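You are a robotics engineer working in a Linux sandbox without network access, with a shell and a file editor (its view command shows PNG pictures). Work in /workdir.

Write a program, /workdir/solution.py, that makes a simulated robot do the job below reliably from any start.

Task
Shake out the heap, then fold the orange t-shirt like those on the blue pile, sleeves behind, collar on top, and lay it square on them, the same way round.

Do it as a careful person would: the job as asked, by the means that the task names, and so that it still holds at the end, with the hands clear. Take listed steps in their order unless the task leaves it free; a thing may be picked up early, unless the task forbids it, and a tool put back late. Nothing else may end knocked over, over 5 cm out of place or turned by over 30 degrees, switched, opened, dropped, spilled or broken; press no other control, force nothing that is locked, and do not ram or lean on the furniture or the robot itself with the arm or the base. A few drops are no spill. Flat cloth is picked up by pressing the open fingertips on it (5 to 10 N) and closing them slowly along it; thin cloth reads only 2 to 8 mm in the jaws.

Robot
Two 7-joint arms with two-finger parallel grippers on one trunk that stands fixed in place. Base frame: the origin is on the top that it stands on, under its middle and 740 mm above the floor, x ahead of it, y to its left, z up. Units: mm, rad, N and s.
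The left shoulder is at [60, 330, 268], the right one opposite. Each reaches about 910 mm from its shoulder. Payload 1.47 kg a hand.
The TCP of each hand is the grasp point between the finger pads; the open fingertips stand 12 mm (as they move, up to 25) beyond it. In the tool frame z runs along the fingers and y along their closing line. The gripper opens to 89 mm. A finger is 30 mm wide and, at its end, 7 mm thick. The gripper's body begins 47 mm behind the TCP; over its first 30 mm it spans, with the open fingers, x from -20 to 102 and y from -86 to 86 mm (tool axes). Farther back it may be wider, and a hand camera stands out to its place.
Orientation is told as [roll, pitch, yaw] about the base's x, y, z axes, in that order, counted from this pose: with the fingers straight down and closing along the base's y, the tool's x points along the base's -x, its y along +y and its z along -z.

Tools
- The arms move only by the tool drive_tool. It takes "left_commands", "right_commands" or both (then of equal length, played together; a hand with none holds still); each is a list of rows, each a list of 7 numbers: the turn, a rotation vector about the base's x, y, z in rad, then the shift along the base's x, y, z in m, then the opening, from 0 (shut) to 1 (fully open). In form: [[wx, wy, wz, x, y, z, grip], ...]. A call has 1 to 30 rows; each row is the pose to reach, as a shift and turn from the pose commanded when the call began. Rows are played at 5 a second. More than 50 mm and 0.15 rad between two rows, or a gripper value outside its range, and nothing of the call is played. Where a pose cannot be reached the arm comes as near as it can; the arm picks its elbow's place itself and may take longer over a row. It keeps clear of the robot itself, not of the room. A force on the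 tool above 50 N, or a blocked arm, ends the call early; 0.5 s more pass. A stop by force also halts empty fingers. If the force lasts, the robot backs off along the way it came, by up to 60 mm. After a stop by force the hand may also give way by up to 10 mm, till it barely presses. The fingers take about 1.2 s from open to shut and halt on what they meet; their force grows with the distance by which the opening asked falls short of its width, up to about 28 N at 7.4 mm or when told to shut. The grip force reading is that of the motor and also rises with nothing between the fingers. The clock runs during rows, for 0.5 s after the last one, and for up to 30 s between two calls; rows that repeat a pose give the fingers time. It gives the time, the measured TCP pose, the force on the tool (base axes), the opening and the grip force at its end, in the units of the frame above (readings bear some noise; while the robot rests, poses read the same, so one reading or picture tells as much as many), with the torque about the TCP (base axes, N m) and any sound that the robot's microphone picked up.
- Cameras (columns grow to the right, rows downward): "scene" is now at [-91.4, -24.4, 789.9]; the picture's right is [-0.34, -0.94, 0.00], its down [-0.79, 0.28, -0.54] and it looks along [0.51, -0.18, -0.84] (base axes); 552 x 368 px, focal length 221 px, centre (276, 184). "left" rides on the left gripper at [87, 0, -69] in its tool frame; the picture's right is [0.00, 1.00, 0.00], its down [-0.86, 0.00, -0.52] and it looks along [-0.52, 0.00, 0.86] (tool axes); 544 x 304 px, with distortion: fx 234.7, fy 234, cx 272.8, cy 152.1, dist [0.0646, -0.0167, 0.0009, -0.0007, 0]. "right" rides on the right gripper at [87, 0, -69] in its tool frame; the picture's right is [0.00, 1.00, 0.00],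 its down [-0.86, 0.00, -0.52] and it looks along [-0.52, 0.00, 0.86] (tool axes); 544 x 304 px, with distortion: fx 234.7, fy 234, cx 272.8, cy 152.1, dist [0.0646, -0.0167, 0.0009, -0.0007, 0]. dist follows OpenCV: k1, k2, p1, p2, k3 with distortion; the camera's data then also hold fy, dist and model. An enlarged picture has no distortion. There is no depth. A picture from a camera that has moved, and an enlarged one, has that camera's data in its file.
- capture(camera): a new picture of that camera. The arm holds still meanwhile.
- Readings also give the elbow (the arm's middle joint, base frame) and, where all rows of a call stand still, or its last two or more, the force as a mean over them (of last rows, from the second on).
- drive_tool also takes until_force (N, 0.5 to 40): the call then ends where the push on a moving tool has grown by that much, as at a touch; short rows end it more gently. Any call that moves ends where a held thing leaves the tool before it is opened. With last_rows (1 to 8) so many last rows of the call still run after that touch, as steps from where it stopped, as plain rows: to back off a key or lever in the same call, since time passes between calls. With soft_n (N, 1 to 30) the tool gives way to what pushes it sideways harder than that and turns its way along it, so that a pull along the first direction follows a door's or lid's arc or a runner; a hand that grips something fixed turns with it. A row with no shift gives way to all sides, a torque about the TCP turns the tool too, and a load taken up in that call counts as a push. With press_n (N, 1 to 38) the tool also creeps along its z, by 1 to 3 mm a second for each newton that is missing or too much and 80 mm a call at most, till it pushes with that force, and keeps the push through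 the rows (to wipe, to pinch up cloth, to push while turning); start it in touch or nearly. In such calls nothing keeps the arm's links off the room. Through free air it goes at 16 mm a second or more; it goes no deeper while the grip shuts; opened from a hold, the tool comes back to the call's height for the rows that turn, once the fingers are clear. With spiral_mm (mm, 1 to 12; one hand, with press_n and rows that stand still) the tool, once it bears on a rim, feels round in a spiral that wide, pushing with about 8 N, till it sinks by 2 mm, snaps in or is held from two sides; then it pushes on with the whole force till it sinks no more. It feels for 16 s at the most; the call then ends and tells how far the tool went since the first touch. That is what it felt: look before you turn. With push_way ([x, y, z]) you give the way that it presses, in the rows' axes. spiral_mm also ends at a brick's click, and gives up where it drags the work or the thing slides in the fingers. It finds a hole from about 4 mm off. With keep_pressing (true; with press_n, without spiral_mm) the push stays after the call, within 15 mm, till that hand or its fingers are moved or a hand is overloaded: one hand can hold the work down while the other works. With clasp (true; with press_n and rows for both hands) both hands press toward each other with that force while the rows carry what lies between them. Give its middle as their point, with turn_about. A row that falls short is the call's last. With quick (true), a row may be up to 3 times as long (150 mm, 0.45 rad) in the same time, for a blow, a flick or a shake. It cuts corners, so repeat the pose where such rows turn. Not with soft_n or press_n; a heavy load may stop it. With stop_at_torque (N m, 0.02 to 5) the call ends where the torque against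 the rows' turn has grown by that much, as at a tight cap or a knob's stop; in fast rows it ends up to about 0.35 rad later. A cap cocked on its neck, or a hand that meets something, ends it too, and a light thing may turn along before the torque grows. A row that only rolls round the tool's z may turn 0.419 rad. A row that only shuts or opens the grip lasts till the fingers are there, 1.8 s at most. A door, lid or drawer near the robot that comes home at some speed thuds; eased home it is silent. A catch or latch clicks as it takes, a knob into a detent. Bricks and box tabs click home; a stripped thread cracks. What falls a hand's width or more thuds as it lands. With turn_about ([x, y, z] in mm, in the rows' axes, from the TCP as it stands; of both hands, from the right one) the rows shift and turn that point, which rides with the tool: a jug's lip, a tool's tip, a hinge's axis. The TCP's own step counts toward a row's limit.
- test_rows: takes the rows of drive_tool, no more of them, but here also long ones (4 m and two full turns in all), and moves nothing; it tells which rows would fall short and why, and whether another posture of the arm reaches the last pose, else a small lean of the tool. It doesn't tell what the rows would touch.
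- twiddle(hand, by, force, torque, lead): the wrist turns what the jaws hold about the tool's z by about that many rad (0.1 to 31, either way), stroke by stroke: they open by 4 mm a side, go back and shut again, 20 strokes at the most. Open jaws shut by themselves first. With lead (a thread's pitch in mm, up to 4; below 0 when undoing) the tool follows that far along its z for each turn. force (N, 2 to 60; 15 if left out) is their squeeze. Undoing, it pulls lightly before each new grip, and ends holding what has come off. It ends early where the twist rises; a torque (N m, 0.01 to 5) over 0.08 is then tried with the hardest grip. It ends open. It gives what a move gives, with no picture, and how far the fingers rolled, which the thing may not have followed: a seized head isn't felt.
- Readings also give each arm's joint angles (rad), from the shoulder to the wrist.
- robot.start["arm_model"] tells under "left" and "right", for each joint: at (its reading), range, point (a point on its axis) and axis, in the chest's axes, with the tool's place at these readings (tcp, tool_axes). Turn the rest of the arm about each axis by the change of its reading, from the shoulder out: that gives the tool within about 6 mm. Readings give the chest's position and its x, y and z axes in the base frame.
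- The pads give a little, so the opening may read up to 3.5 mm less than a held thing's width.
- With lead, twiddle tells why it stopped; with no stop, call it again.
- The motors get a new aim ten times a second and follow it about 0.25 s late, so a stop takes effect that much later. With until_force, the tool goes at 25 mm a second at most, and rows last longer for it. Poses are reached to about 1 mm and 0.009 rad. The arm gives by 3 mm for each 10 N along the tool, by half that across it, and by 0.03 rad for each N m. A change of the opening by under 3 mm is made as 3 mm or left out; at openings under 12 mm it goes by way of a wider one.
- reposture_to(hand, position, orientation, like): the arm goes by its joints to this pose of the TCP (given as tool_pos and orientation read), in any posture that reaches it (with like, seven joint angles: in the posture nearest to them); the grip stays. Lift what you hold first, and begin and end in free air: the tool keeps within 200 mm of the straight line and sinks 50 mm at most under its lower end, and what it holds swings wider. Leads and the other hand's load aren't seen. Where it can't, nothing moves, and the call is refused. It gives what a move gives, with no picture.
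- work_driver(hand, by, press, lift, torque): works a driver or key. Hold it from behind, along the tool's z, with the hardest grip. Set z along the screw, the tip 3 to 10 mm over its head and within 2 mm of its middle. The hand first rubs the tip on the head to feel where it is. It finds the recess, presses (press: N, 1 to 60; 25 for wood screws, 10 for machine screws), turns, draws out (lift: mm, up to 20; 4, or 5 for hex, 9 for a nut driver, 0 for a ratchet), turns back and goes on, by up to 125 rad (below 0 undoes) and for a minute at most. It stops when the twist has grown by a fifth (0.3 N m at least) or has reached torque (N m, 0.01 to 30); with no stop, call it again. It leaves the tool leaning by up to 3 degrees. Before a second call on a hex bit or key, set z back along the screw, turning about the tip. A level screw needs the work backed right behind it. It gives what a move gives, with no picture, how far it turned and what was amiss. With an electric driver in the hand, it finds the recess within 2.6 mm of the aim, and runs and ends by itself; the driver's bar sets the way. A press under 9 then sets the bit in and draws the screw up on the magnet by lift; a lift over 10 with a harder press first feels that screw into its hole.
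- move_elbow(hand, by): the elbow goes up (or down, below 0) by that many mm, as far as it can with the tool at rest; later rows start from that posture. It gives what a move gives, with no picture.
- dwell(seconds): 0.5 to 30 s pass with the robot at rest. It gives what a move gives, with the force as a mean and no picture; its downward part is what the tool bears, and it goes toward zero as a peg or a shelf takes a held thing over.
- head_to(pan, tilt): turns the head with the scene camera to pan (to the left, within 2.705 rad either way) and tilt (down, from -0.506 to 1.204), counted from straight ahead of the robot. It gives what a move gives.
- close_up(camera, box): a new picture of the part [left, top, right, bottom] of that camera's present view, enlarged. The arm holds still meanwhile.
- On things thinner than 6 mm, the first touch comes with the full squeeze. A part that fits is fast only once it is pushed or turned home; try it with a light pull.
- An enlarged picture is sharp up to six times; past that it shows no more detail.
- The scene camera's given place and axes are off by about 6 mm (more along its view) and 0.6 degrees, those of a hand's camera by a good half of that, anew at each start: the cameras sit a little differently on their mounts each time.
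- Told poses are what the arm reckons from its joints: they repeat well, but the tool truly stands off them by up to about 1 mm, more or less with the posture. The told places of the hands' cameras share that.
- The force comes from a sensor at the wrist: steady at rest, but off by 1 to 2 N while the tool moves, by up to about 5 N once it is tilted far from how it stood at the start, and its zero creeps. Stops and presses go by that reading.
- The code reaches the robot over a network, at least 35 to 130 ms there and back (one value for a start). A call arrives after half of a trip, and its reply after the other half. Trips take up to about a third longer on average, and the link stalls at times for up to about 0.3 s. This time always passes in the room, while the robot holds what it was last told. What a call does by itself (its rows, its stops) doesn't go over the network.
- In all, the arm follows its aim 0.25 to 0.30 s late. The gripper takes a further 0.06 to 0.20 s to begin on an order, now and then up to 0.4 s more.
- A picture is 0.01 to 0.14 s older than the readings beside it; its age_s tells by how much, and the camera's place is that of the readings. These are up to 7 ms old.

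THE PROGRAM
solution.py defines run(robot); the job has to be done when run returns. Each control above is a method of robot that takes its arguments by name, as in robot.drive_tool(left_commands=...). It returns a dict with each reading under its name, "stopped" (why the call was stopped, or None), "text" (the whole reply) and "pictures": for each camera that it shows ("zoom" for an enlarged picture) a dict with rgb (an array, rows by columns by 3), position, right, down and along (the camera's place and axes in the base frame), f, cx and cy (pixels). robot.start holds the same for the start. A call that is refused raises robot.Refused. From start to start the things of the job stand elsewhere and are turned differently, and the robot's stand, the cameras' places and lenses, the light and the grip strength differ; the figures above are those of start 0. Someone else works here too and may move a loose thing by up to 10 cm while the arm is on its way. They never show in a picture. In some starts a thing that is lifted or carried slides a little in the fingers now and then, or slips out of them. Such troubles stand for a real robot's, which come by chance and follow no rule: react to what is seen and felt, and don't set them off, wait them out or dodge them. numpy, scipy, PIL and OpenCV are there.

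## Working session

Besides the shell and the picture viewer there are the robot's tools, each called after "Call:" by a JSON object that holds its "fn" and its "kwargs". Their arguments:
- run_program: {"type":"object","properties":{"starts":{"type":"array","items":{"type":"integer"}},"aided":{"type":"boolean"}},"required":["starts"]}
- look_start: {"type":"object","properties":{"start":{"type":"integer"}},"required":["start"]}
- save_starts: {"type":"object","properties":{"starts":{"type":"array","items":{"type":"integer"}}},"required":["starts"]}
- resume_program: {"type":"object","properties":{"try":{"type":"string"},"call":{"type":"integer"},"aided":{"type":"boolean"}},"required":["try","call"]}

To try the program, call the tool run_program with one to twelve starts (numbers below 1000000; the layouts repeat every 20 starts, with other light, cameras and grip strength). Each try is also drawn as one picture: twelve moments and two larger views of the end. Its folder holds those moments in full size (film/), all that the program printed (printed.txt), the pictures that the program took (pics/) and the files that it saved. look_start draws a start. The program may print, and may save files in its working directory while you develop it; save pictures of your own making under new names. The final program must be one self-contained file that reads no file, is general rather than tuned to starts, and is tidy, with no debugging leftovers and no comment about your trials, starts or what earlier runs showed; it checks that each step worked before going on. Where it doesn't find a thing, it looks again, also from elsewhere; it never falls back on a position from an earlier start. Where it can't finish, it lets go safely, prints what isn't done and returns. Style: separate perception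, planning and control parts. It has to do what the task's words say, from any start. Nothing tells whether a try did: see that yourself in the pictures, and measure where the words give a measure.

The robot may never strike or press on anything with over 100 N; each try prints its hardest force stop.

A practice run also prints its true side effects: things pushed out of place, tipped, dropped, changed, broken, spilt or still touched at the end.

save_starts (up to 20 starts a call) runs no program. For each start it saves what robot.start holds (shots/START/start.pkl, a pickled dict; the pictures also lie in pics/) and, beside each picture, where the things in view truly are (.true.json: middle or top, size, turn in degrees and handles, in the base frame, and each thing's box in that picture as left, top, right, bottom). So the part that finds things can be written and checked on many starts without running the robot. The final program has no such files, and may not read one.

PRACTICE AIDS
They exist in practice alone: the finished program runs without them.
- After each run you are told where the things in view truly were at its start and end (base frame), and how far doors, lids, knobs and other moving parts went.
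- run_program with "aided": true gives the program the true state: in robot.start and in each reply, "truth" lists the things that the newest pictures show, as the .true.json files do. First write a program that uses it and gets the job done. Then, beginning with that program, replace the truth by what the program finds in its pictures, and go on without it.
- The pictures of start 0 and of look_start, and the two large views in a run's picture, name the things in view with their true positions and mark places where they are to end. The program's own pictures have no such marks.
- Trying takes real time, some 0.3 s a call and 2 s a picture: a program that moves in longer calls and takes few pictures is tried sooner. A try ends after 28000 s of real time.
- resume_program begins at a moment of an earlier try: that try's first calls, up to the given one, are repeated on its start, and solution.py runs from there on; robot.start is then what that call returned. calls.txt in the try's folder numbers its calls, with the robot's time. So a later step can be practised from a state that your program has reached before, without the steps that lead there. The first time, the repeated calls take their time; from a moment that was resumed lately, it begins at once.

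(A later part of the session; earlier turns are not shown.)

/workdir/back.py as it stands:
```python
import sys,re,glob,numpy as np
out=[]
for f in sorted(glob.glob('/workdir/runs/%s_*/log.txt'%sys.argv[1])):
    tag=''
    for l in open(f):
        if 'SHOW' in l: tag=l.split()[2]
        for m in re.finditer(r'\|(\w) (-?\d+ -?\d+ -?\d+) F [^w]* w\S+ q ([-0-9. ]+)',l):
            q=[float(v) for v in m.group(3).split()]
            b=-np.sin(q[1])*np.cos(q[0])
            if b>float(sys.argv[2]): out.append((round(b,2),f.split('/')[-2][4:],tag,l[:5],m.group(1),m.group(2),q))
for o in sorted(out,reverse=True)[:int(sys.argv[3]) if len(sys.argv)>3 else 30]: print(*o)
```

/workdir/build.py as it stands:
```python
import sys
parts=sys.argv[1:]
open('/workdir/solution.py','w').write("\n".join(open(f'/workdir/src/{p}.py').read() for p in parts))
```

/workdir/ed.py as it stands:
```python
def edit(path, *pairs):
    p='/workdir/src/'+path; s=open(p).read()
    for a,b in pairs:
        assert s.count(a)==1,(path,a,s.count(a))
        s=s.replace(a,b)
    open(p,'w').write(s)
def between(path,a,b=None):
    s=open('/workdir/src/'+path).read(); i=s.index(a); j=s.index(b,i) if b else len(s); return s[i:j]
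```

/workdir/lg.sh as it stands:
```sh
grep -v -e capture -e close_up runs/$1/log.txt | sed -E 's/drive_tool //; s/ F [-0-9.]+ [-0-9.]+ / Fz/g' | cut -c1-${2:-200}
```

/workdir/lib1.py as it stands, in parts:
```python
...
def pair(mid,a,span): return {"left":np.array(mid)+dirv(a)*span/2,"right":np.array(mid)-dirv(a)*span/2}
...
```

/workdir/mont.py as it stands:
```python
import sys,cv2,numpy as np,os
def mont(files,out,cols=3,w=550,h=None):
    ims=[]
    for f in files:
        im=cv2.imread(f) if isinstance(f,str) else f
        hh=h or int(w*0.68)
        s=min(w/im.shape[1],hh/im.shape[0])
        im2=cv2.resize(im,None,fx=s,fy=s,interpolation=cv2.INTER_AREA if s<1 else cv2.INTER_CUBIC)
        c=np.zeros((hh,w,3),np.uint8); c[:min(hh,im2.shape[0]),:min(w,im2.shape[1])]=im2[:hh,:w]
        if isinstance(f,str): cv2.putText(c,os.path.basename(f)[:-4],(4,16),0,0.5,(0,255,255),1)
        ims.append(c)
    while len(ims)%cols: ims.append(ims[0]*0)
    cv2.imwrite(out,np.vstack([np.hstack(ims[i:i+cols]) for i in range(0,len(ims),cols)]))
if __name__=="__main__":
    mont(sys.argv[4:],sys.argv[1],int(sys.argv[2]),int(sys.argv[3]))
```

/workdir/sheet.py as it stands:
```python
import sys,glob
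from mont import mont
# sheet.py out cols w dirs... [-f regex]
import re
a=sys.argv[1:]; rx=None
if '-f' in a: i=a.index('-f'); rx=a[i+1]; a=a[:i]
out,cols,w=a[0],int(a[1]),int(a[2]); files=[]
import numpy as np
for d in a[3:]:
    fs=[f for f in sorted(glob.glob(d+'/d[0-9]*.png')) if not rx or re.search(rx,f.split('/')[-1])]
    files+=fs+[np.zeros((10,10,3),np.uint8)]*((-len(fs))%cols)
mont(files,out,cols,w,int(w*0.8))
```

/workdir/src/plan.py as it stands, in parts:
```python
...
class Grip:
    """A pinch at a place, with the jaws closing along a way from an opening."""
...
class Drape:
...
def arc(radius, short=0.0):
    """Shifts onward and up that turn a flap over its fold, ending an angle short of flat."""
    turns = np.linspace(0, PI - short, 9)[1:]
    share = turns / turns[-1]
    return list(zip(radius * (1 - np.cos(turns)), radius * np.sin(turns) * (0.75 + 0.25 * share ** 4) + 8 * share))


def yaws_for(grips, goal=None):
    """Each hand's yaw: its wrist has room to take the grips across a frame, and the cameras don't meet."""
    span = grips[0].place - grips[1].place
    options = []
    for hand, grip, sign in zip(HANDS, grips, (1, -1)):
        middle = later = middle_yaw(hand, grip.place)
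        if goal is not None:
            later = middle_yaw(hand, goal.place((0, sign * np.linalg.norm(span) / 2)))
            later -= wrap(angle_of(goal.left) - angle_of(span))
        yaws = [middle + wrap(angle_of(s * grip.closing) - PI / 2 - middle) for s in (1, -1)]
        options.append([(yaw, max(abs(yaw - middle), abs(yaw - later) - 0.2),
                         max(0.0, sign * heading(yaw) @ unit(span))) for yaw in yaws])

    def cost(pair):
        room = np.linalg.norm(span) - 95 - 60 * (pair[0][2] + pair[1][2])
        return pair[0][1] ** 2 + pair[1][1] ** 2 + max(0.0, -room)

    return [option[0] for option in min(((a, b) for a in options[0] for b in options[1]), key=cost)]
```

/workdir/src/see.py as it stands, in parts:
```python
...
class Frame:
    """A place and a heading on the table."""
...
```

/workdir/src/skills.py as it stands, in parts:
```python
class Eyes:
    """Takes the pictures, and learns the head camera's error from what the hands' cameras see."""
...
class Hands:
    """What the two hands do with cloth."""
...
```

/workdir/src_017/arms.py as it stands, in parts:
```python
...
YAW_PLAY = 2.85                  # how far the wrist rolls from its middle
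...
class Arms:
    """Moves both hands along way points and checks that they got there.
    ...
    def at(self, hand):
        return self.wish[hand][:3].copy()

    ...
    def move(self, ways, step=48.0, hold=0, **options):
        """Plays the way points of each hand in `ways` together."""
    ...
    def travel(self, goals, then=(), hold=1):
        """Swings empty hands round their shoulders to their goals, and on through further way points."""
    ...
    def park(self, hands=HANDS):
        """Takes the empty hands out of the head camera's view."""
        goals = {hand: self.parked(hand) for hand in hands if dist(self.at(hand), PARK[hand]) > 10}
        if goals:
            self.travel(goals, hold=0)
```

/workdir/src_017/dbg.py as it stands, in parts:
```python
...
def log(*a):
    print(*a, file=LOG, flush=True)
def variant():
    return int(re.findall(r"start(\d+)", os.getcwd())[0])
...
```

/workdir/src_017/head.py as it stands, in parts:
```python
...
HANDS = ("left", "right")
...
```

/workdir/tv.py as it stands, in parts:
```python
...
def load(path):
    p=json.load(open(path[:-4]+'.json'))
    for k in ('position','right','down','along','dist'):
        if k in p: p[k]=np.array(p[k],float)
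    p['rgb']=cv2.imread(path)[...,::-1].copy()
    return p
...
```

View /workdir/s.png

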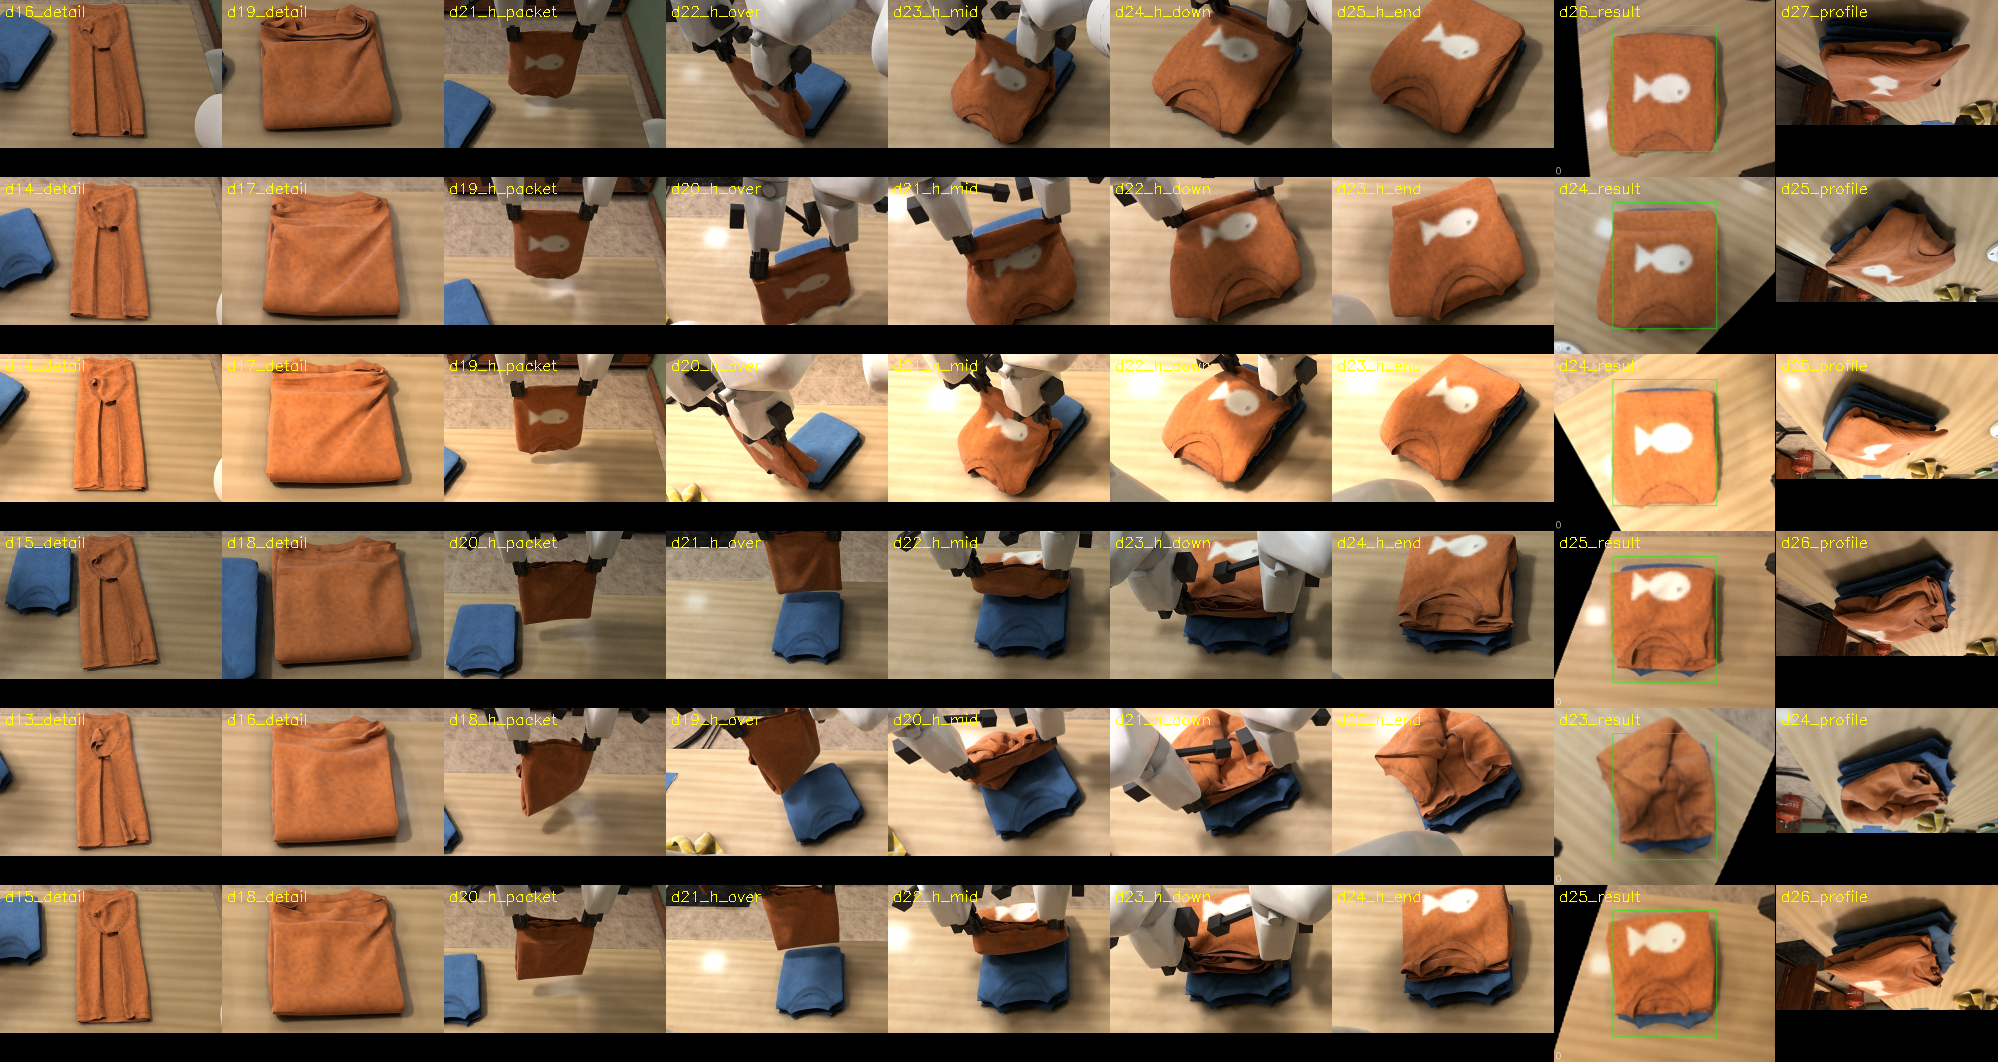

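```bash
cd /workdir && python3 sheet.py s.png 4 500 runs/019_start{132,173,218} -f 'detail|h_packet|h_mid|h_down|h_end|result|profile'; for s in 132 173 218; do sh lg.sh 019_start$s 200 | grep -A40 ' half ' | grep -v reposture | cut -c1-190 | sed -E 's/ q [-0-9. ]+//g' | head -42; done
```

```text
  SHOW 17 half 161 print 0.0
  TRUTH half [[159, -137, 25], [154, -63, 15], [464, -105, 14], [475, -50, 21]] neck [575.0, -90.0, 2.0] open 0.54 top 32.0 {}
  PILE [401.0, 180.0, 31.0] 61.0
  REFUSED right [ 177.5 -166.8  128.4    1.6   -0.3   -0.3   36. ] it found no way there; nothing moved
[152] t=273.8 real=3  |l 168 -13 130 Fz0.3 w42.8|r 178 -167 129 Fz0.2 w42.3
  shift left [-0. -2.] 0.015
  shift right [-6. -0.] 0.007
  edges (580.0, -422.0) [-2.150e-01 -2.164e+00 -2.635e+00 -9.000e-03  6.000e-03  1.000e-03]
[155] t=276.6 real=11  |l 162 -17 33 Fz5.2 w42.8|r 174 -169 31 Fz0.5 w42.8
[156] t=285.1 real=93  |l 161 -18 31 Fz7.0 w3.2|r 174 -169 30 Fz5.7 w6.5
[157] t=288.7 real=36  |l 488 -8 51 Fz0.8 w3.2|r 491 -169 52 Fz0.4 w4.8
[158] t=291.2 real=21  |l 530 -6 160 Fz-0.1 w36.4|r 532 -168 162 Fz0.2 w36.0
[161] t=298.5 real=2  |l 380 480 300 Fz0.2 w36.4|r 379 -480 300 Fz0.5 w36.0
  beside 24.0
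  SHOW 18 packet 231 189 91 print 0.0
  TRUTH packet [[547, -126, 9], [531, -45, 22], [446, -107, 13], [459, -51, 11]] neck [557.0, -94.0, 2.0] open 0.29 top 38.0 {}
  PILE [401.0, 180.0, 31.0] 61.0
[168] t=304.1 real=2  |l 382 145 323 Fz0.0 w88.7|r 379 -480 300 Fz0.5 w36.0
[171] t=307.1 real=2  |l 419 224 305 Fz0.3 w88.7|r 379 -480 300 Fz0.6 w36.0
[174] t=313.9 real=2  |l 372 122 304 Fz0.0 w88.7|r 379 -480 300 Fz0.5 w36.0
  pile [401. 180.] 62 182 220 37
  SHOW 20 stack 193 print 0.0
  TRUTH stack [[547, -126, 9], [531, -45, 22], [446, -107, 13], [459, -51, 11]] neck [557.0, -94.0, 2.0] open 0.29 top 38.0 {}
  PILE [401.0, 180.0, 31.0] 61.0
[178] t=321.3 real=2  |l 350 -13 136 Fz0.1 w42.3|r 356 -178 136 Fz0.5 w42.0
  shift left [-2.  6.] 0.012
  shift right [-0.  2.] 0.01
  edges (580.0, -420.0) [-0.377 -1.679 -1.052 -0.009  0.007  0.002]
[181] t=323.1 real=7  |l 350 -8 36 Fz0.5 w42.3|r 355 -174 36 Fz1.0 w42.0
[182] t=326.8 real=49  |l 352 -10 32 Fz6.5 w7.1|r 358 -173 32 Fz6.7 w7.1
[183] t=329.5 real=35  |l 466 -6 302 Fz-0.5 w6.8|r 471 -170 303 Fz0.2 w6.5
  TRUTH packet [[475, -158, 95], [480, -27, 106], [468, -105, 165], [470, -56, 149]] neck [451.0, -85.0, 61.0] open 0.08 top 300.0 {}
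  PILE [401.0, 180.0, 31.0] 61.0
[185] t=333.9 real=49  |l 340 309 301 Fz-0.4 w6.8|r 259 161 303 Fz0.0 w6.5
  SHOW 15 half 168 print 0.0
  TRUTH half [[161, -88, 20], [163, -6, 13], [474, -75, 8], [479, -16, 34]] neck [585.0, -49.0, 2.0] open 0.55 top 45.0 {}
  PILE [346.0, 220.0, 31.0] 112.0
  REFUSED right [ 172.2 -128.6  129.3    1.6   -0.2   -0.2   36. ] it found no way there; nothing moved
[142] t=262.6 real=4  |l 168 40 128 Fz-1.5 w42.9|r 174 -129 130 Fz1.7 w43.2
  shift left [2. 4.] 0.013
  shift right [4. 4.] 0.005
  edges (580.0, -428.0) [ 5.654e+00  5.350e-01 -2.429e+00 -6.000e-03 -3.000e-03  0.000e+00]
[145] t=264.9 real=6  |l 173 42 31 Fz0.8 w42.9|r 172 -129 30 Fz0.7 w43.2
[146] t=269.3 real=47  |l 174 41 28 Fz7.0 w2.9|r 173 -127 29 Fz4.7 w4.5
[147] t=273.2 real=34  |l 508 39 50 Fz0.8 w2.9|r 506 -133 51 Fz0.7 w4.5
[148] t=275.7 real=16  |l 550 39 161 Fz0.7 w36.5|r 549 -135 162 Fz-0.1 w36.5
[151] t=280.4 real=1  |l 381 479 300 Fz0.6 w36.5|r 379 -480 301 Fz0.0 w36.5
  beside 0.0
  SHOW 16 packet 229 192 93 print 0.0
  TRUTH packet [[555, -95, 8], [546, -13, 12], [460, -75, 7], [474, -13, 13]] neck [570.0, -48.0, 2.0] open 0.28 top 38.0 {}
  PILE [346.0, 220.0, 31.0] 112.0
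[158] t=284.2 real=2  |l 332 189 322 Fz0.7 w89.0|r 379 -480 301 Fz-0.1 w36.5
[161] t=287.1 real=2  |l 363 270 304 Fz0.7 w89.0|r 379 -480 301 Fz-0.2 w36.5
[164] t=294.0 real=2  |l 321 166 304 Fz0.7 w89.0|r 379 -480 301 Fz0.0 w36.5
  pile [348. 218.] 114 183 222 33
  SHOW 18 stack 191 print 0.0
  TRUTH stack [[555, -95, 8], [546, -13, 12], [460, -75, 7], [474, -13, 13]] neck [570.0, -48.0, 2.0] open 0.28 top 38.0 {}
  PILE [346.0, 220.0, 31.0] 112.0
[168] t=301.7 real=2  |l 366 35 136 Fz0.8 w42.2|r 364 -133 136 Fz0.4 w42.2
  shift left [-2.  8.] 0.009
  shift right [2. 2.] 0.015
  edges (580.0, -428.0) [ 5.438e+00  8.340e-01 -9.260e-01 -6.000e-03 -3.000e-03  2.000e-03]
[171] t=303.4 real=7  |l 366 40 37 Fz1.2 w42.2|r 364 -128 36 Fz1.0 w42.2
[172] t=307.2 real=52  |l 368 38 33 Fz7.8 w7.0|r 366 -126 32 Fz7.7 w5.8
[173] t=310.0 real=37  |l 480 38 297 Fz0.7 w6.7|r 478 -129 297 Fz-0.1 w5.8
  TRUTH packet [[484, -108, 92], [494, 10, 100], [463, -65, 160], [479, -4, 146]] neck [456.0, -38.0, 57.0] open 0.08 top 293.0 {}
  PILE [346.0, 220.0, 31.0] 112.0
[175] t=313.9 real=43  |l 221 244 292 Fz0.2 w6.7|r 274 95 297 Fz-0.3 w5.1
  SHOW 15 half 172 print 0.0
  TRUTH half [[161, -80, 11], [158, -17, 11], [474, -99, 17], [484, -11, 20]] neck [576.0, -44.0, 5.0] open 0.53 top 33.0 {}
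  PILE [395.0, 330.0, 31.0] 60.0
  REFUSED right [ 1.672e+02 -1.189e+02  1.294e+02  1.600e+00 -1.000e-01 -2.000e-01
  3.600e+01] it found no way there; nothing moved
[142] t=246.6 real=4  |l 161 40 127 Fz-3.4 w42.9|r 170 -121 130 Fz3.1 w43.2
  shift left [ 2. -0.] 0.011
  shift right [-6. -4.] 0.005
  edges (580.0, -422.0) [-2.291e+00 -2.169e+00  3.008e+00 -2.000e-03  6.000e-03  1.000e-02]
[145] t=249.1 real=8  |l 162 35 30 Fz0.0 w42.9|r 162 -125 30 Fz1.3 w43.2
[146] t=253.1 real=33  |l 164 32 28 Fz9.5 w4.1|r 164 -124 29 Fz7.1 w4.1
[147] t=256.9 real=37  |l 506 35 51 Fz0.2 w4.1|r 505 -126 52 Fz-0.2 w3.5
[148] t=260.1 real=22  |l 549 35 160 Fz0.3 w35.7|r 547 -126 161 Fz-0.2 w35.7
[151] t=266.8 real=2  |l 380 480 300 Fz-0.1 w35.7|r 379 -481 300 Fz-0.4 w35.7
  beside 0.0
  SHOW 16 packet 222 186 90 print 0.0
  TRUTH packet [[555, -81, 7], [547, -17, 16], [460, -99, 13], [467, -9, 11]] neck [561.0, -44.0, 5.0] open 0.26 top 38.0 {}
  PILE [395.0, 330.0, 31.0] 60.0
[158] t=270.2 real=1  |l 391 295 322 Fz0.0 w88.7|r 379 -481 300 Fz-0.3 w35.7
[161] t=273.1 real=1  |l 392 382 304 Fz0.1 w88.7|r 379 -481 300 Fz-0.3 w35.7
[164] t=279.9 real=1  |l 390 270 304 Fz-0.1 w88.7|r 379 -481 300 Fz-0.5 w35.7
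  pile [397. 327.] 60 180 214 38
  SHOW 18 stack 185 print 0.0
  TRUTH stack [[555, -81, 7], [547, -17, 16], [460, -99, 13], [467, -9, 11]] neck [561.0, -44.0, 5.0] open 0.26 top 38.0 {}
  PILE [395.0, 330.0, 31.0] 60.0
[168] t=286.8 real=1  |l 362 34 136 Fz0.2 w42.3|r 366 -129 136 Fz-0.6 w41.5
  shift left [-4. -4.] 0.01
  shift right [-0. -2.] 0.011
  edges (580.0, -422.0) [-2.349 -2.182  2.279 -0.003  0.006  0.01 ]
[171] t=288.4 real=5  |l 360 31 36 Fz0.7 w42.3|r 365 -132 36 Fz-0.3 w41.5
[172] t=292.0 real=48  |l 363 28 33 Fz6.5 w7.2|r 367 -130 32 Fz7.2 w8.1
[173] t=294.6 real=34  |l 471 32 294 Fz-0.4 w6.7|r 475 -129 294 Fz-1.0 w7.2
  TRUTH packet [[491, -113, 89], [491, -10, 94], [468, -93, 130], [473, -20, 148]] neck [454.0, -51.0, 58.0] open 0.09 top 290.0 {}
  PILE [395.0, 330.0, 31.0] 60.0
```

View /workdir/s.png

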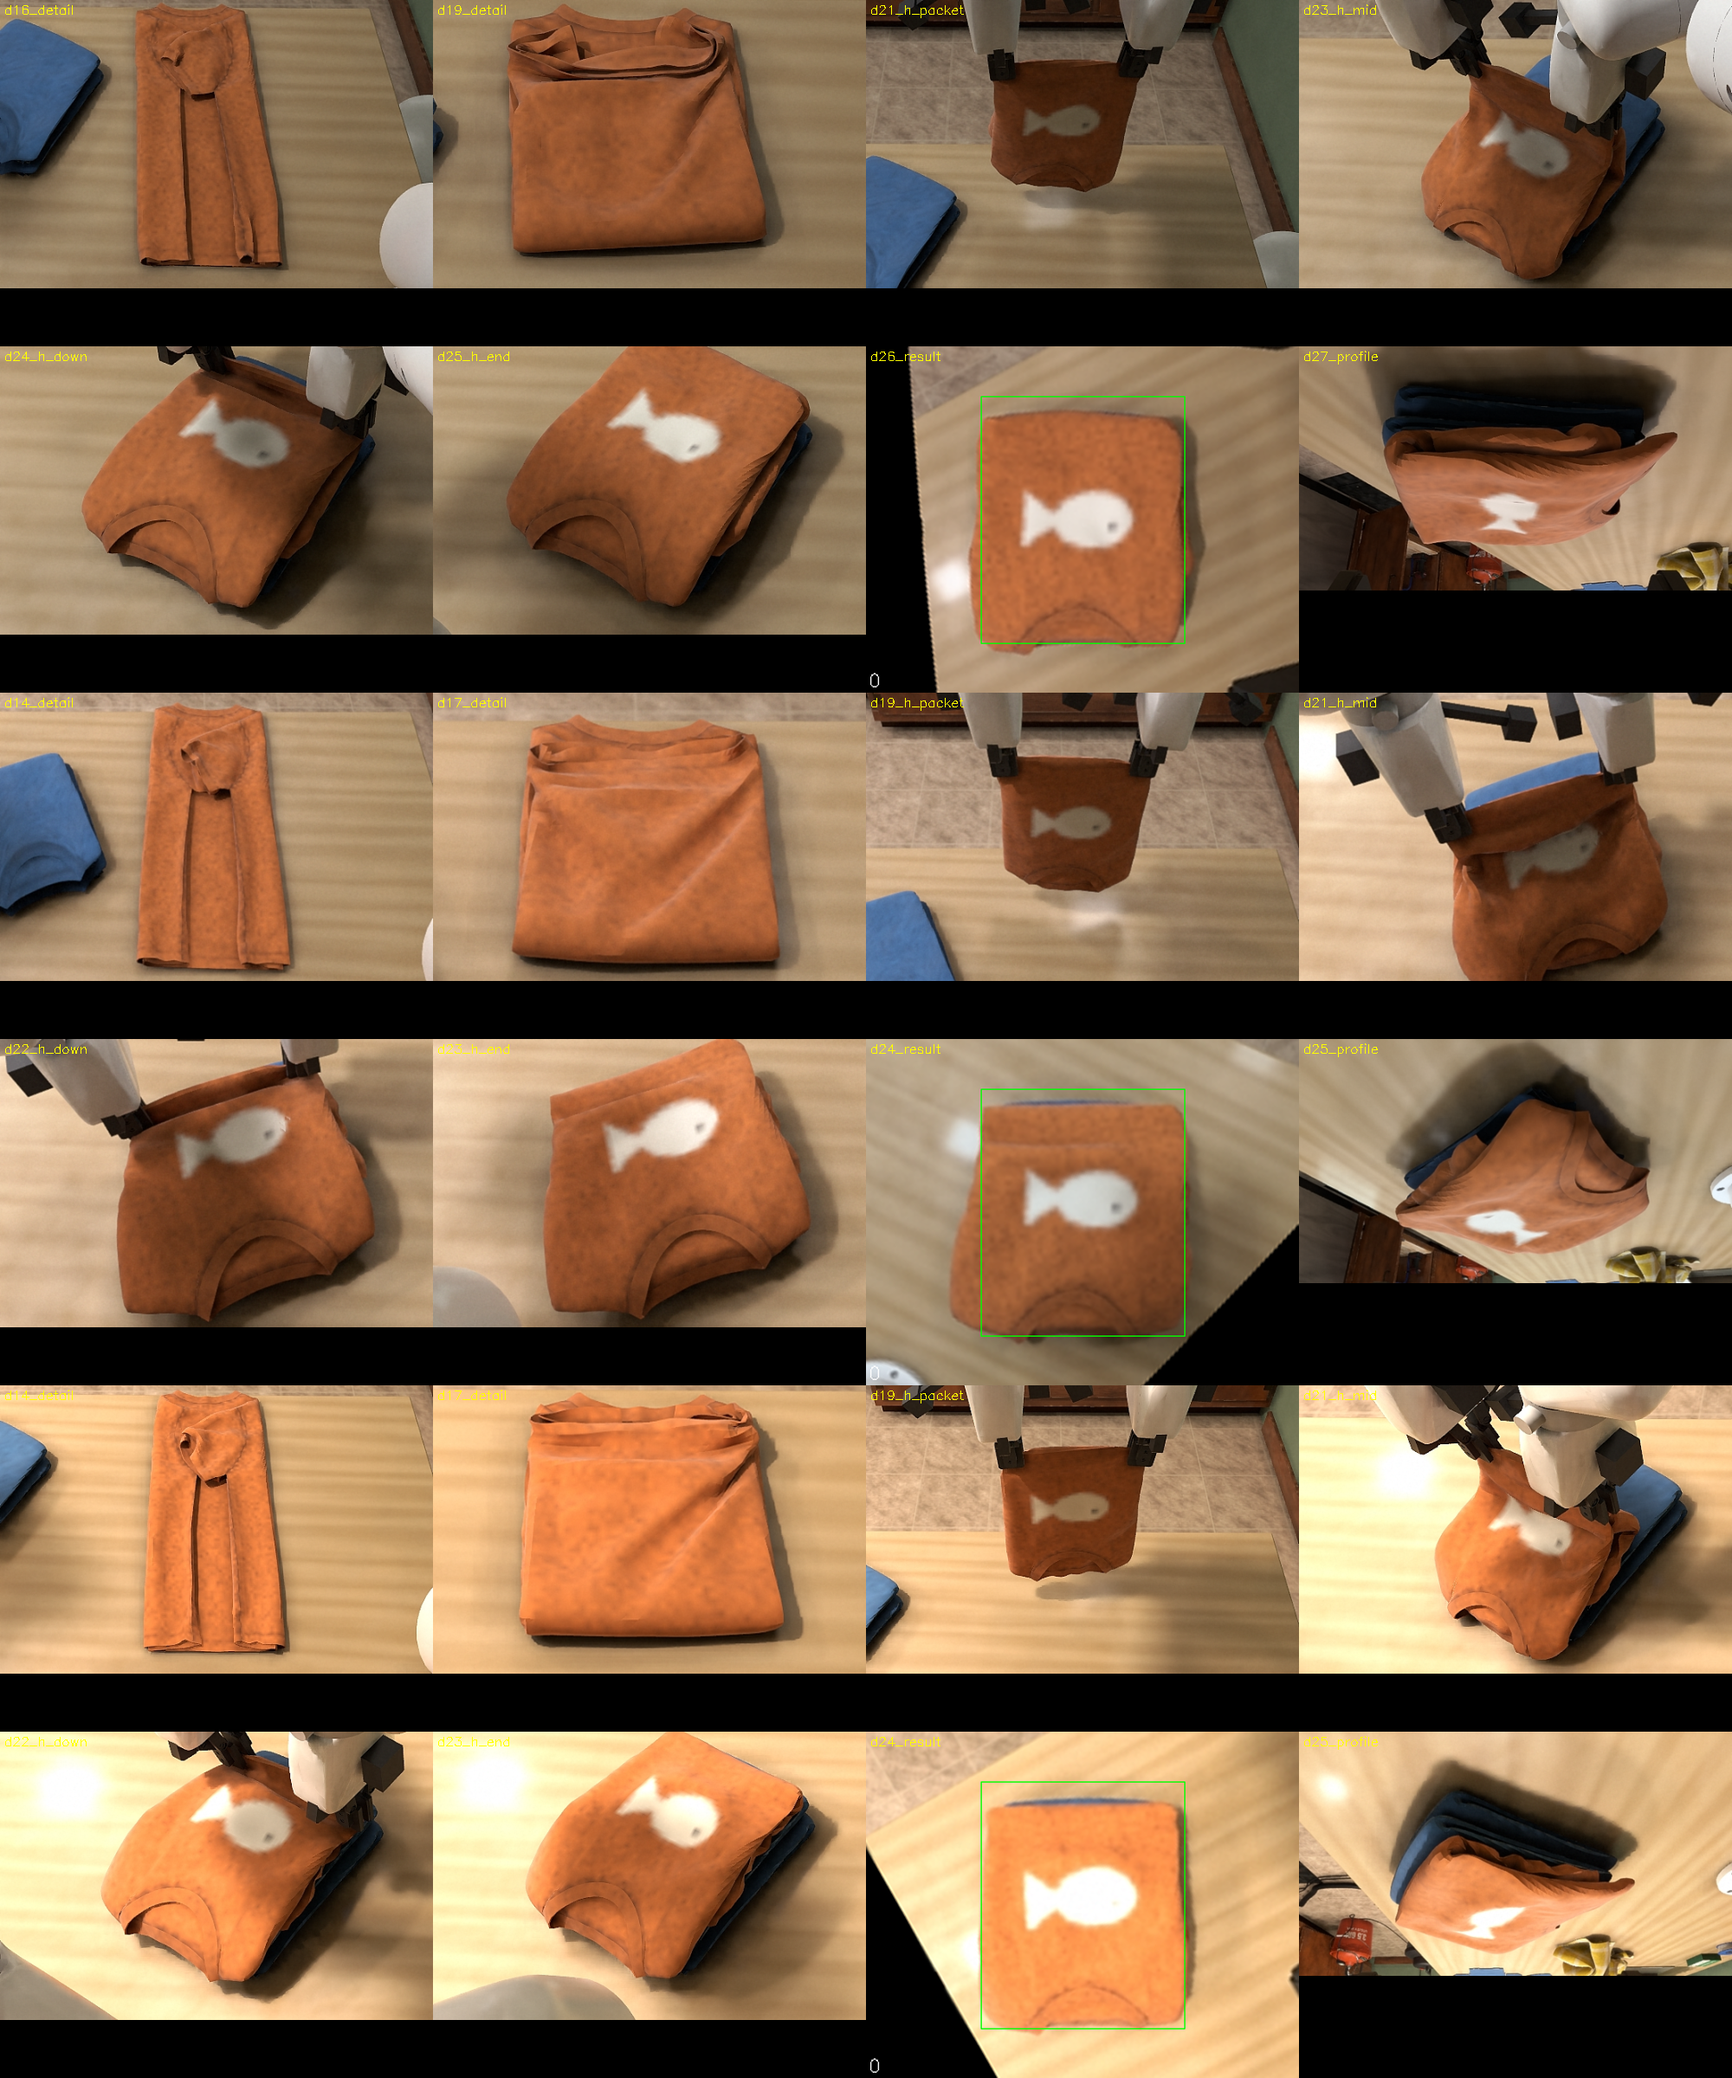

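```bash
cd /workdir && sh lg.sh 019_start132 260 | grep -A26 'SHOW 12' | cut -c1-260; python3 back.py 019 0.55 3; grep -h '  pile ' runs/01[79]*/log.txt | awk '{print $NF}' | sort -n | tr '\n' ' '; echo;  grep -h '  pile ' runs/01[79]*/log.txt | awk '{print $(NF-2)"x"$(NF-1)}' | tr '\n' ' '; grep -c . runs/019*/log.txt; for s in 132 156 173 180 218 223; do sh lg.sh 019_start$s 200 | grep -A7 ' half ' | grep -E 'REFUSED|reposture' | cut -c1-170; grep -A7 ' half ' runs/019_start$s/log.txt | grep drive_tool | head -1 | cut -c1-190; done
```

```text
  SHOW 12 side 43 127 print 0.0
  TRUTH side [[153, -240, 5], [158, -45, 15], [466, -90, 16], [481, -316, 1]] neck [577.0, -78.0, 2.0] open 0.78 top 24.0 {}
  PILE [401.0, 180.0, 31.0] 61.0
  REFUSED left [ 176.  -231.   130.     3.1    0.    -0.    30. ] it found no way there; nothing moved
[125] reposture_to t=225.1 real=3  |l 380 480 300 Fz0.3 w30.4 q -0.4 -0.4 -0.0 2.2 -0.0 1.3 -1.6 |r 472 -315 130 Fz0.3 w29.6 q -0.0 -0.0 0.1 2.4 0.0 0.8 0.0
[126] t=229.3 real=5  |l 177 -231 131 Fz0.0 w40.5 q -1.0 -0.7 2.1 1.7 0.7 1.1 1.0 |r 472 -314 130 Fz0.4 w40.5 q -0.0 -0.0 0.1 2.4 0.0 0.8 0.0
  shift left [ 2. -2.] 0.006
  shift right [-0. -2.] 0.014
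  edges (580.0, -420.0) [ 0.737 -1.591 -3.823 -0.009  0.005  0.   ]
[129] t=230.9 real=2 stopped in row 2 (left hand): the arm was blocked (arm near the other arm); the commanded pose is now the meas |l 176 -231 123 Fz-1.1 w40.5 q -1.1 -0.6 2.4 1.7 0.5 1.0 1.1 |r 472 -315 124 Fz-0.6 w40.5 q -0.0 -0.0 0.1 2.4 0.0 0.8 0.0
  TROUBLE stopped in row 2 (left hand): the arm was blocked (arm near the other arm); the commanded pose is now the measured one
[130] t=232.9 real=2  |l 176 -232 172 Fz0.0 w45.2 q -1.1 -0.5 2.3 1.7 0.4 1.1 1.1 |r 474 -315 172 Fz0.4 w45.2 q -0.0 -0.1 0.1 2.3 0.0 0.9 0.0
  REFUSED right [ 380.  -480.   300.     3.1    0.    -0.    45. ] it found no way there; nothing moved
[131] reposture_to t=236.4 real=4  |l 379 480 300 Fz0.3 w45.2 q -0.4 -0.4 -0.0 2.2 -0.0 1.3 -0.4 |r 474 -315 172 Fz0.5 w45.2 q -0.0 -0.1 0.1 2.3 0.0 0.9 0.0
[132] t=238.0 real=2  |l 380 479 300 Fz0.3 w45.2 q -0.4 -0.4 -0.0 2.2 -0.0 1.3 -0.4 |r 380 -480 300 Fz0.3 w45.2 q -0.2 -0.4 -0.2 2.2 -0.1 1.3 -0.4
  beside 4.0
  SHOW 13 left folded 0.962 [158. -74.  -3.  94. 101.] print 0.0
  TRUTH left folded [[153, -240, 5], [158, -45, 15], [466, -90, 16], [481, -316, 1]] neck [577.0, -78.0, 2.0] open 0.78 top 24.0 {}
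  PILE [401.0, 180.0, 31.0] 61.0
  SHOW 14 side 45 127 print 0.0
  TRUTH side [[153, -240, 5], [158, -45, 15], [466, -90, 16], [481, -316, 1]] neck [577.0, -78.0, 2.0] open 0.78 top 24.0 {}
  PILE [401.0, 180.0, 31.0] 61.0
  REFUSED left [ 176.  -233.1  130.     3.1    0.    -0.    45. ] it found no way there; nothing moved
[136] reposture_to t=241.1 real=3  |l 382 480 300 Fz0.4 w45.2 q -0.4 -0.4 -0.0 2.2 -0.0 1.3 -0.4 |r 470 -318 130 Fz0.5 w45.2 q -0.0 -0.1 0.1 2.4 0.0 0.8 0.0
[137] t=244.2 real=4  |l 175 -233 130 Fz0.2 w39.3 q 0.7 0.6 0.9 1.7 -0.5 1.1 1.7 |r 470 -317 131 Fz0.3 w41.1 q -0.0 -0.1 0.1 2.4 0.0 0.8 0.0
  shift left [-0. -2.] 0.009
  shift right [-0. -2.] 0.013
0.78 start223 half [154] r 178 -127 130 [-0.0, -0.9, 1.0, 2.7, 0.7, 1.4, 1.9]
0.78 start218 half [142] r 170 -121 130 [-0.0, -0.9, 1.0, 2.7, 0.7, 1.4, 2.0]
0.78 start180 half [130] r 181 -111 129 [0.0, -0.9, 1.0, 2.8, 0.8, 1.3, 1.9]
33 34 35 35 35 36 37 37 37 37 37 37 37 38 38 38 38 39 40 40 42 42 43 44 
182x221 183x223 181x218 183x223 182x218 180x218 180x214 180x218 178x214 180x217 180x216 179x215 182x221 182x220 182x218 182x218 183x222 183x222 179x216 180x216 178x215 180x214 180x218 181x217 runs/019_start132/log.txt:315
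runs/019_start156/log.txt:310
runs/019_start173/log.txt:291
runs/019_start180/log.txt:276
runs/019_start218/log.txt:292
runs/019_start223/log.txt:310
[151] reposture_to t=271.2 real=4  |l 168 -14 130 Fz0.5 w35.5 q 1.1 -0.3 0.1 2.7 0.1 0.7 -0.4 |r 379 -480 300 Fz0.3 w36.4 q -0.4 -0.4 -0.0 2.2 -0.0 1.3 -0.4
  REFUSED right [ 177.5 -166.8  128.4    1.6   -0.3   -0.3   36. ] it found no way there; nothing moved
[152] drive_tool t=273.8 real=3  |l 168 -13 130 F -0.6 0.7 0.3 w42.8 q 1.1 -0.3 0.1 2.7 0.1 0.7 -0.4 |r 178 -167 129 F 0.9 -0.4 0.2 w42.3 q -0.1 -0.8 1.0 2.7 0.6 1.4 1.9
[152] reposture_to t=283.1 real=3  |l 161 48 129 Fz0.5 w36.4 q 0.3 -0.8 0.9 2.8 0.8 1.0 -0.9 |r 380 -480 300 Fz-0.8 w36.4 q -0.4 -0.4 -0.0 2.2 -0.0 1.3 -0.5
  REFUSED right [ 1.808e+02 -1.173e+02  1.296e+02  1.700e+00 -1.000e-01 -1.000e-01
[153] drive_tool t=285.7 real=3  |l 163 48 131 F -0.1 0.2 0.0 w42.5 q 0.3 -0.8 0.9 2.8 0.8 1.0 -0.9 |r 181 -118 129 F 0.2 0.8 0.2 w42.5 q -0.0 -0.9 1.0 2.7 0.7 1.3 1.8
[141] reposture_to t=259.6 real=3  |l 170 39 130 Fz0.9 w35.5 q 0.5 -0.6 0.8 2.8 0.6 0.8 -0.9 |r 379 -480 300 Fz-0.1 w35.8 q -0.4 -0.4 -0.0 2.2 -0.0 1.3 -0.4
  REFUSED right [ 172.2 -128.6  129.3    1.6   -0.2   -0.2   36. ] it found no way there; nothing moved
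[142] drive_tool t=262.6 real=4  |l 168 40 128 F -6.0 2.0 -1.5 w42.9 q 0.5 -0.6 0.8 2.8 0.6 0.8 -0.9 |r 174 -129 130 F 5.8 -2.3 1.7 w43.2 q -0.0 -0.9 1.0 2.7 0.7 1.4 2.0
[129] reposture_to t=223.1 real=3  |l 168 47 130 Fz-0.1 w36.5 q 0.5 -0.7 0.7 2.8 0.6 0.8 -0.8 |r 380 -480 300 Fz-0.1 w35.5 q -0.4 -0.4 -0.0 2.2 -0.0 1.3 -0.5
  REFUSED right [ 1.808e+02 -1.091e+02  1.297e+02  1.600e+00 -1.000e-01 -1.000e-01
[130] drive_tool t=226.2 real=4  |l 166 49 128 F -2.4 4.9 -2.1 w42.4 q 0.5 -0.7 0.7 2.8 0.6 0.8 -0.8 |r 181 -111 129 F 3.1 -4.5 2.4 w43.2 q 0.0 -0.9 1.0 2.8 0.8 1.3 1.9
[141] reposture_to t=243.6 real=3  |l 163 37 129 Fz0.0 w36.0 q 0.5 -0.6 0.8 2.8 0.6 0.8 -0.8 |r 379 -481 301 Fz-0.1 w36.0 q -0.4 -0.4 -0.0 2.2 -0.0 1.3 -0.4
  REFUSED right [ 1.672e+02 -1.189e+02  1.294e+02  1.600e+00 -1.000e-01 -2.000e-01
[142] drive_tool t=246.6 real=4  |l 161 40 127 F -9.7 4.8 -3.4 w42.9 q 0.5 -0.6 0.8 2.8 0.6 0.8 -0.8 |r 170 -121 130 F 9.7 -5.3 3.1 w43.2 q -0.0 -0.9 1.0 2.7 0.7 1.4 2.0
[153] reposture_to t=271.0 real=3  |l 168 29 130 Fz0.3 w35.9 q 0.5 -0.6 0.8 2.8 0.6 0.8 -0.8 |r 380 -480 300 Fz-0.1 w35.6 q -0.4 -0.4 -0.0 2.2 -0.0 1.3 -0.4
  REFUSED right [ 1.755e+02 -1.261e+02  1.294e+02  1.600e+00 -1.000e-01 -2.000e-01
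[154] drive_tool t=273.5 real=3  |l 164 31 127 F -8.3 5.4 -3.1 w43.2 q 0.5 -0.6 0.8 2.8 0.6 0.8 -0.8 |r 178 -127 130 F 8.4 -4.6 3.1 w43.2 q -0.0 -0.9 1.0 2.7 0.7 1.4 1.9
```

```bash
cd /workdir && cat src/x_reach.py back.py; python3 - <<'EOF'
import pickle
s=pickle.load(open('shots/0/start.pkl','rb'))
for j in s['arm_model']['right']['joints'] if 'joints' in s['arm_model']['right'] else s['arm_model']['right'].items(): print(j)
EOF
```

```text
def run(robot):
    arms = Arms(robot); eyes = Eyes(arms); hands = Hands(arms, eyes)
    mode = variant() // 20 % 3
    cases = [[((163, -200), (458, -268)), ((160, -175), (470, -250)), ((160, -255), (470, -320)), ((190, -165), (490, -230))],
             [((480, 200), (160, 140)), ((480, 110), (160, 50)), ((470, 0), (160, -70)), ((470, 0), (160, -110))],
             [((180, 120), (180, -160)), ((180, -80), (180, -360)), ((180, 60), (540, 70)), ((220, -320), (520, -340)), ((570, 60), (570, -100))]][mode]
    eyes.survey(0, 0.9); eyes.pile()
    for a, b in cases:
        arms.park()
        grips = [Grip(a, np.array([mode == 2, mode != 2], float), 40), Grip(b, np.array([mode == 2, mode != 2], float), 40)]
        log("CASE", a, b)
        try:
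            hands.hover(grips)
            arms.move({h: [dict(z=50 if p[0] < 250 else 130)] for h, p in zip(HANDS, (a, b))})
            arms.move({h: [dict(z=160)] for h in HANDS})
        except (Trouble, robot.Refused) as e:
            log("  TROUBLE", e)
    arms.park()
import sys,re,glob,numpy as np
out=[]
for f in sorted(glob.glob('/workdir/runs/%s_*/log.txt'%sys.argv[1])):
    tag=''
    for l in open(f):
        if 'SHOW' in l: tag=l.split()[2]
        for m in re.finditer(r'\|(\w) (-?\d+ -?\d+ -?\d+) F [^w]* w\S+ q ([-0-9. ]+)',l):
            q=[float(v) for v in m.group(3).split()]
            b=-np.sin(q[1])*np.cos(q[0])
            if b>float(sys.argv[2]): out.append((round(b,2),f.split('/')[-2][4:],tag,l[:5],m.group(1),m.group(2),q))
for o in sorted(out,reverse=True)[:int(sys.argv[3]) if len(sys.argv)>3 else 30]: print(*o)
('at', [-1.01107, -0.37874, 0.36774, 2.0916, 0.13526, 1.40621, 2.45358])
('range', [[-3.05433, 3.05433], [-2.02458, 2.05949], [-3.05433, 3.05433], [-0.05236, 3.15905], [-3.05433, 3.05433], [-1.65806, 3.10669], [-3.05433, 3.05433]])
('point', [[60.0, -330.0, 0.0], [60.0, -330.0, 0.0], [2.5, -238.2, 272.3], [42.6, -266.7, 290.4], [319.7, -481.6, 310.3], [319.7, -481.6, 310.3], [378.4, -530.0, 213.4]])
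('axis', [[0.0, 0.0, 1.0], [0.8474, 0.531, 0.0], [-0.1963, 0.3133, 0.9291], [0.6133, 0.7786, -0.1329], [0.7613, -0.6276, -0.163], [0.6361, 0.7716, 0.0001], [0.0008, -0.0005, -1.0]])
('slides', [False, False, False, False, False, False, False])
('tcp', [378.5, -530.1, 63.6])
('tool_axes', [[-1.0, 0.0013, -0.0008], [0.0013, 1.0, -0.0005], [0.0008, -0.0005, -1.0]])
```

```bash
cd /workdir && cat > e3.py <<'EOF'
from ed import edit, between
edit('plan.py', (between('plan.py','    def cost(pair):','    return [option[0]'),'''    def cost(pair):
        room = np.linalg.norm(span) - 95 - 90 * (pair[0][2] + pair[1][2])
        return sum(roll ** 2 + 100 * max(0.0, roll - YAW_PLAY) for _, roll, _ in pair) + 0.5 * max(0.0, -room)

'''))
EOF
python3 e3.py; cat > src/x_reach.py <<'EOF'
P = {}
def run(robot):
    arms = Arms(robot); eyes = Eyes(arms); hands = Hands(arms, eyes)
    mode = variant() // 20 % 6
    x = (172, 200, 228)[mode % 3]
    for y in (0, -45, -90):
        arms.park()
        grips = [Grip((x, y + s * 78), np.array([1.0, 0]), 42) for s in (1, -1)]
        log("CASE", x, y)
        try:
            yaws = yaws_for(grips, Frame((530, y), 0))
            goals = {hand: dict(p=(*(grip.place + (0, sign * 15)), 130), yaw=yaw, lean=(0, -sign * 0.1 * (mode // 3)), w=grip.opening)
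                     for hand, grip, yaw, sign in zip(HANDS, grips, yaws, (1, -1))}
            arms.travel(goals, hold=2)
            arms.move({h: [dict(p=(*g.place, 70)), dict(z=40)] for h, g in zip(HANDS, grips)}, hold=2)
            arms.move({h: [dict(p=arms.at(h) + (o, 0, u)) for o, u in arc(170, 0.1)[:2]] for h in HANDS})
        except (Trouble, robot.Refused) as e:
            log("  TROUBLE", e)
        arms.move({h: [dict(z=230)] for h in HANDS})
    arms.park()
EOF
python3 build.py head dbg see plan arms skills x_reach
```

```text
(no output)
```

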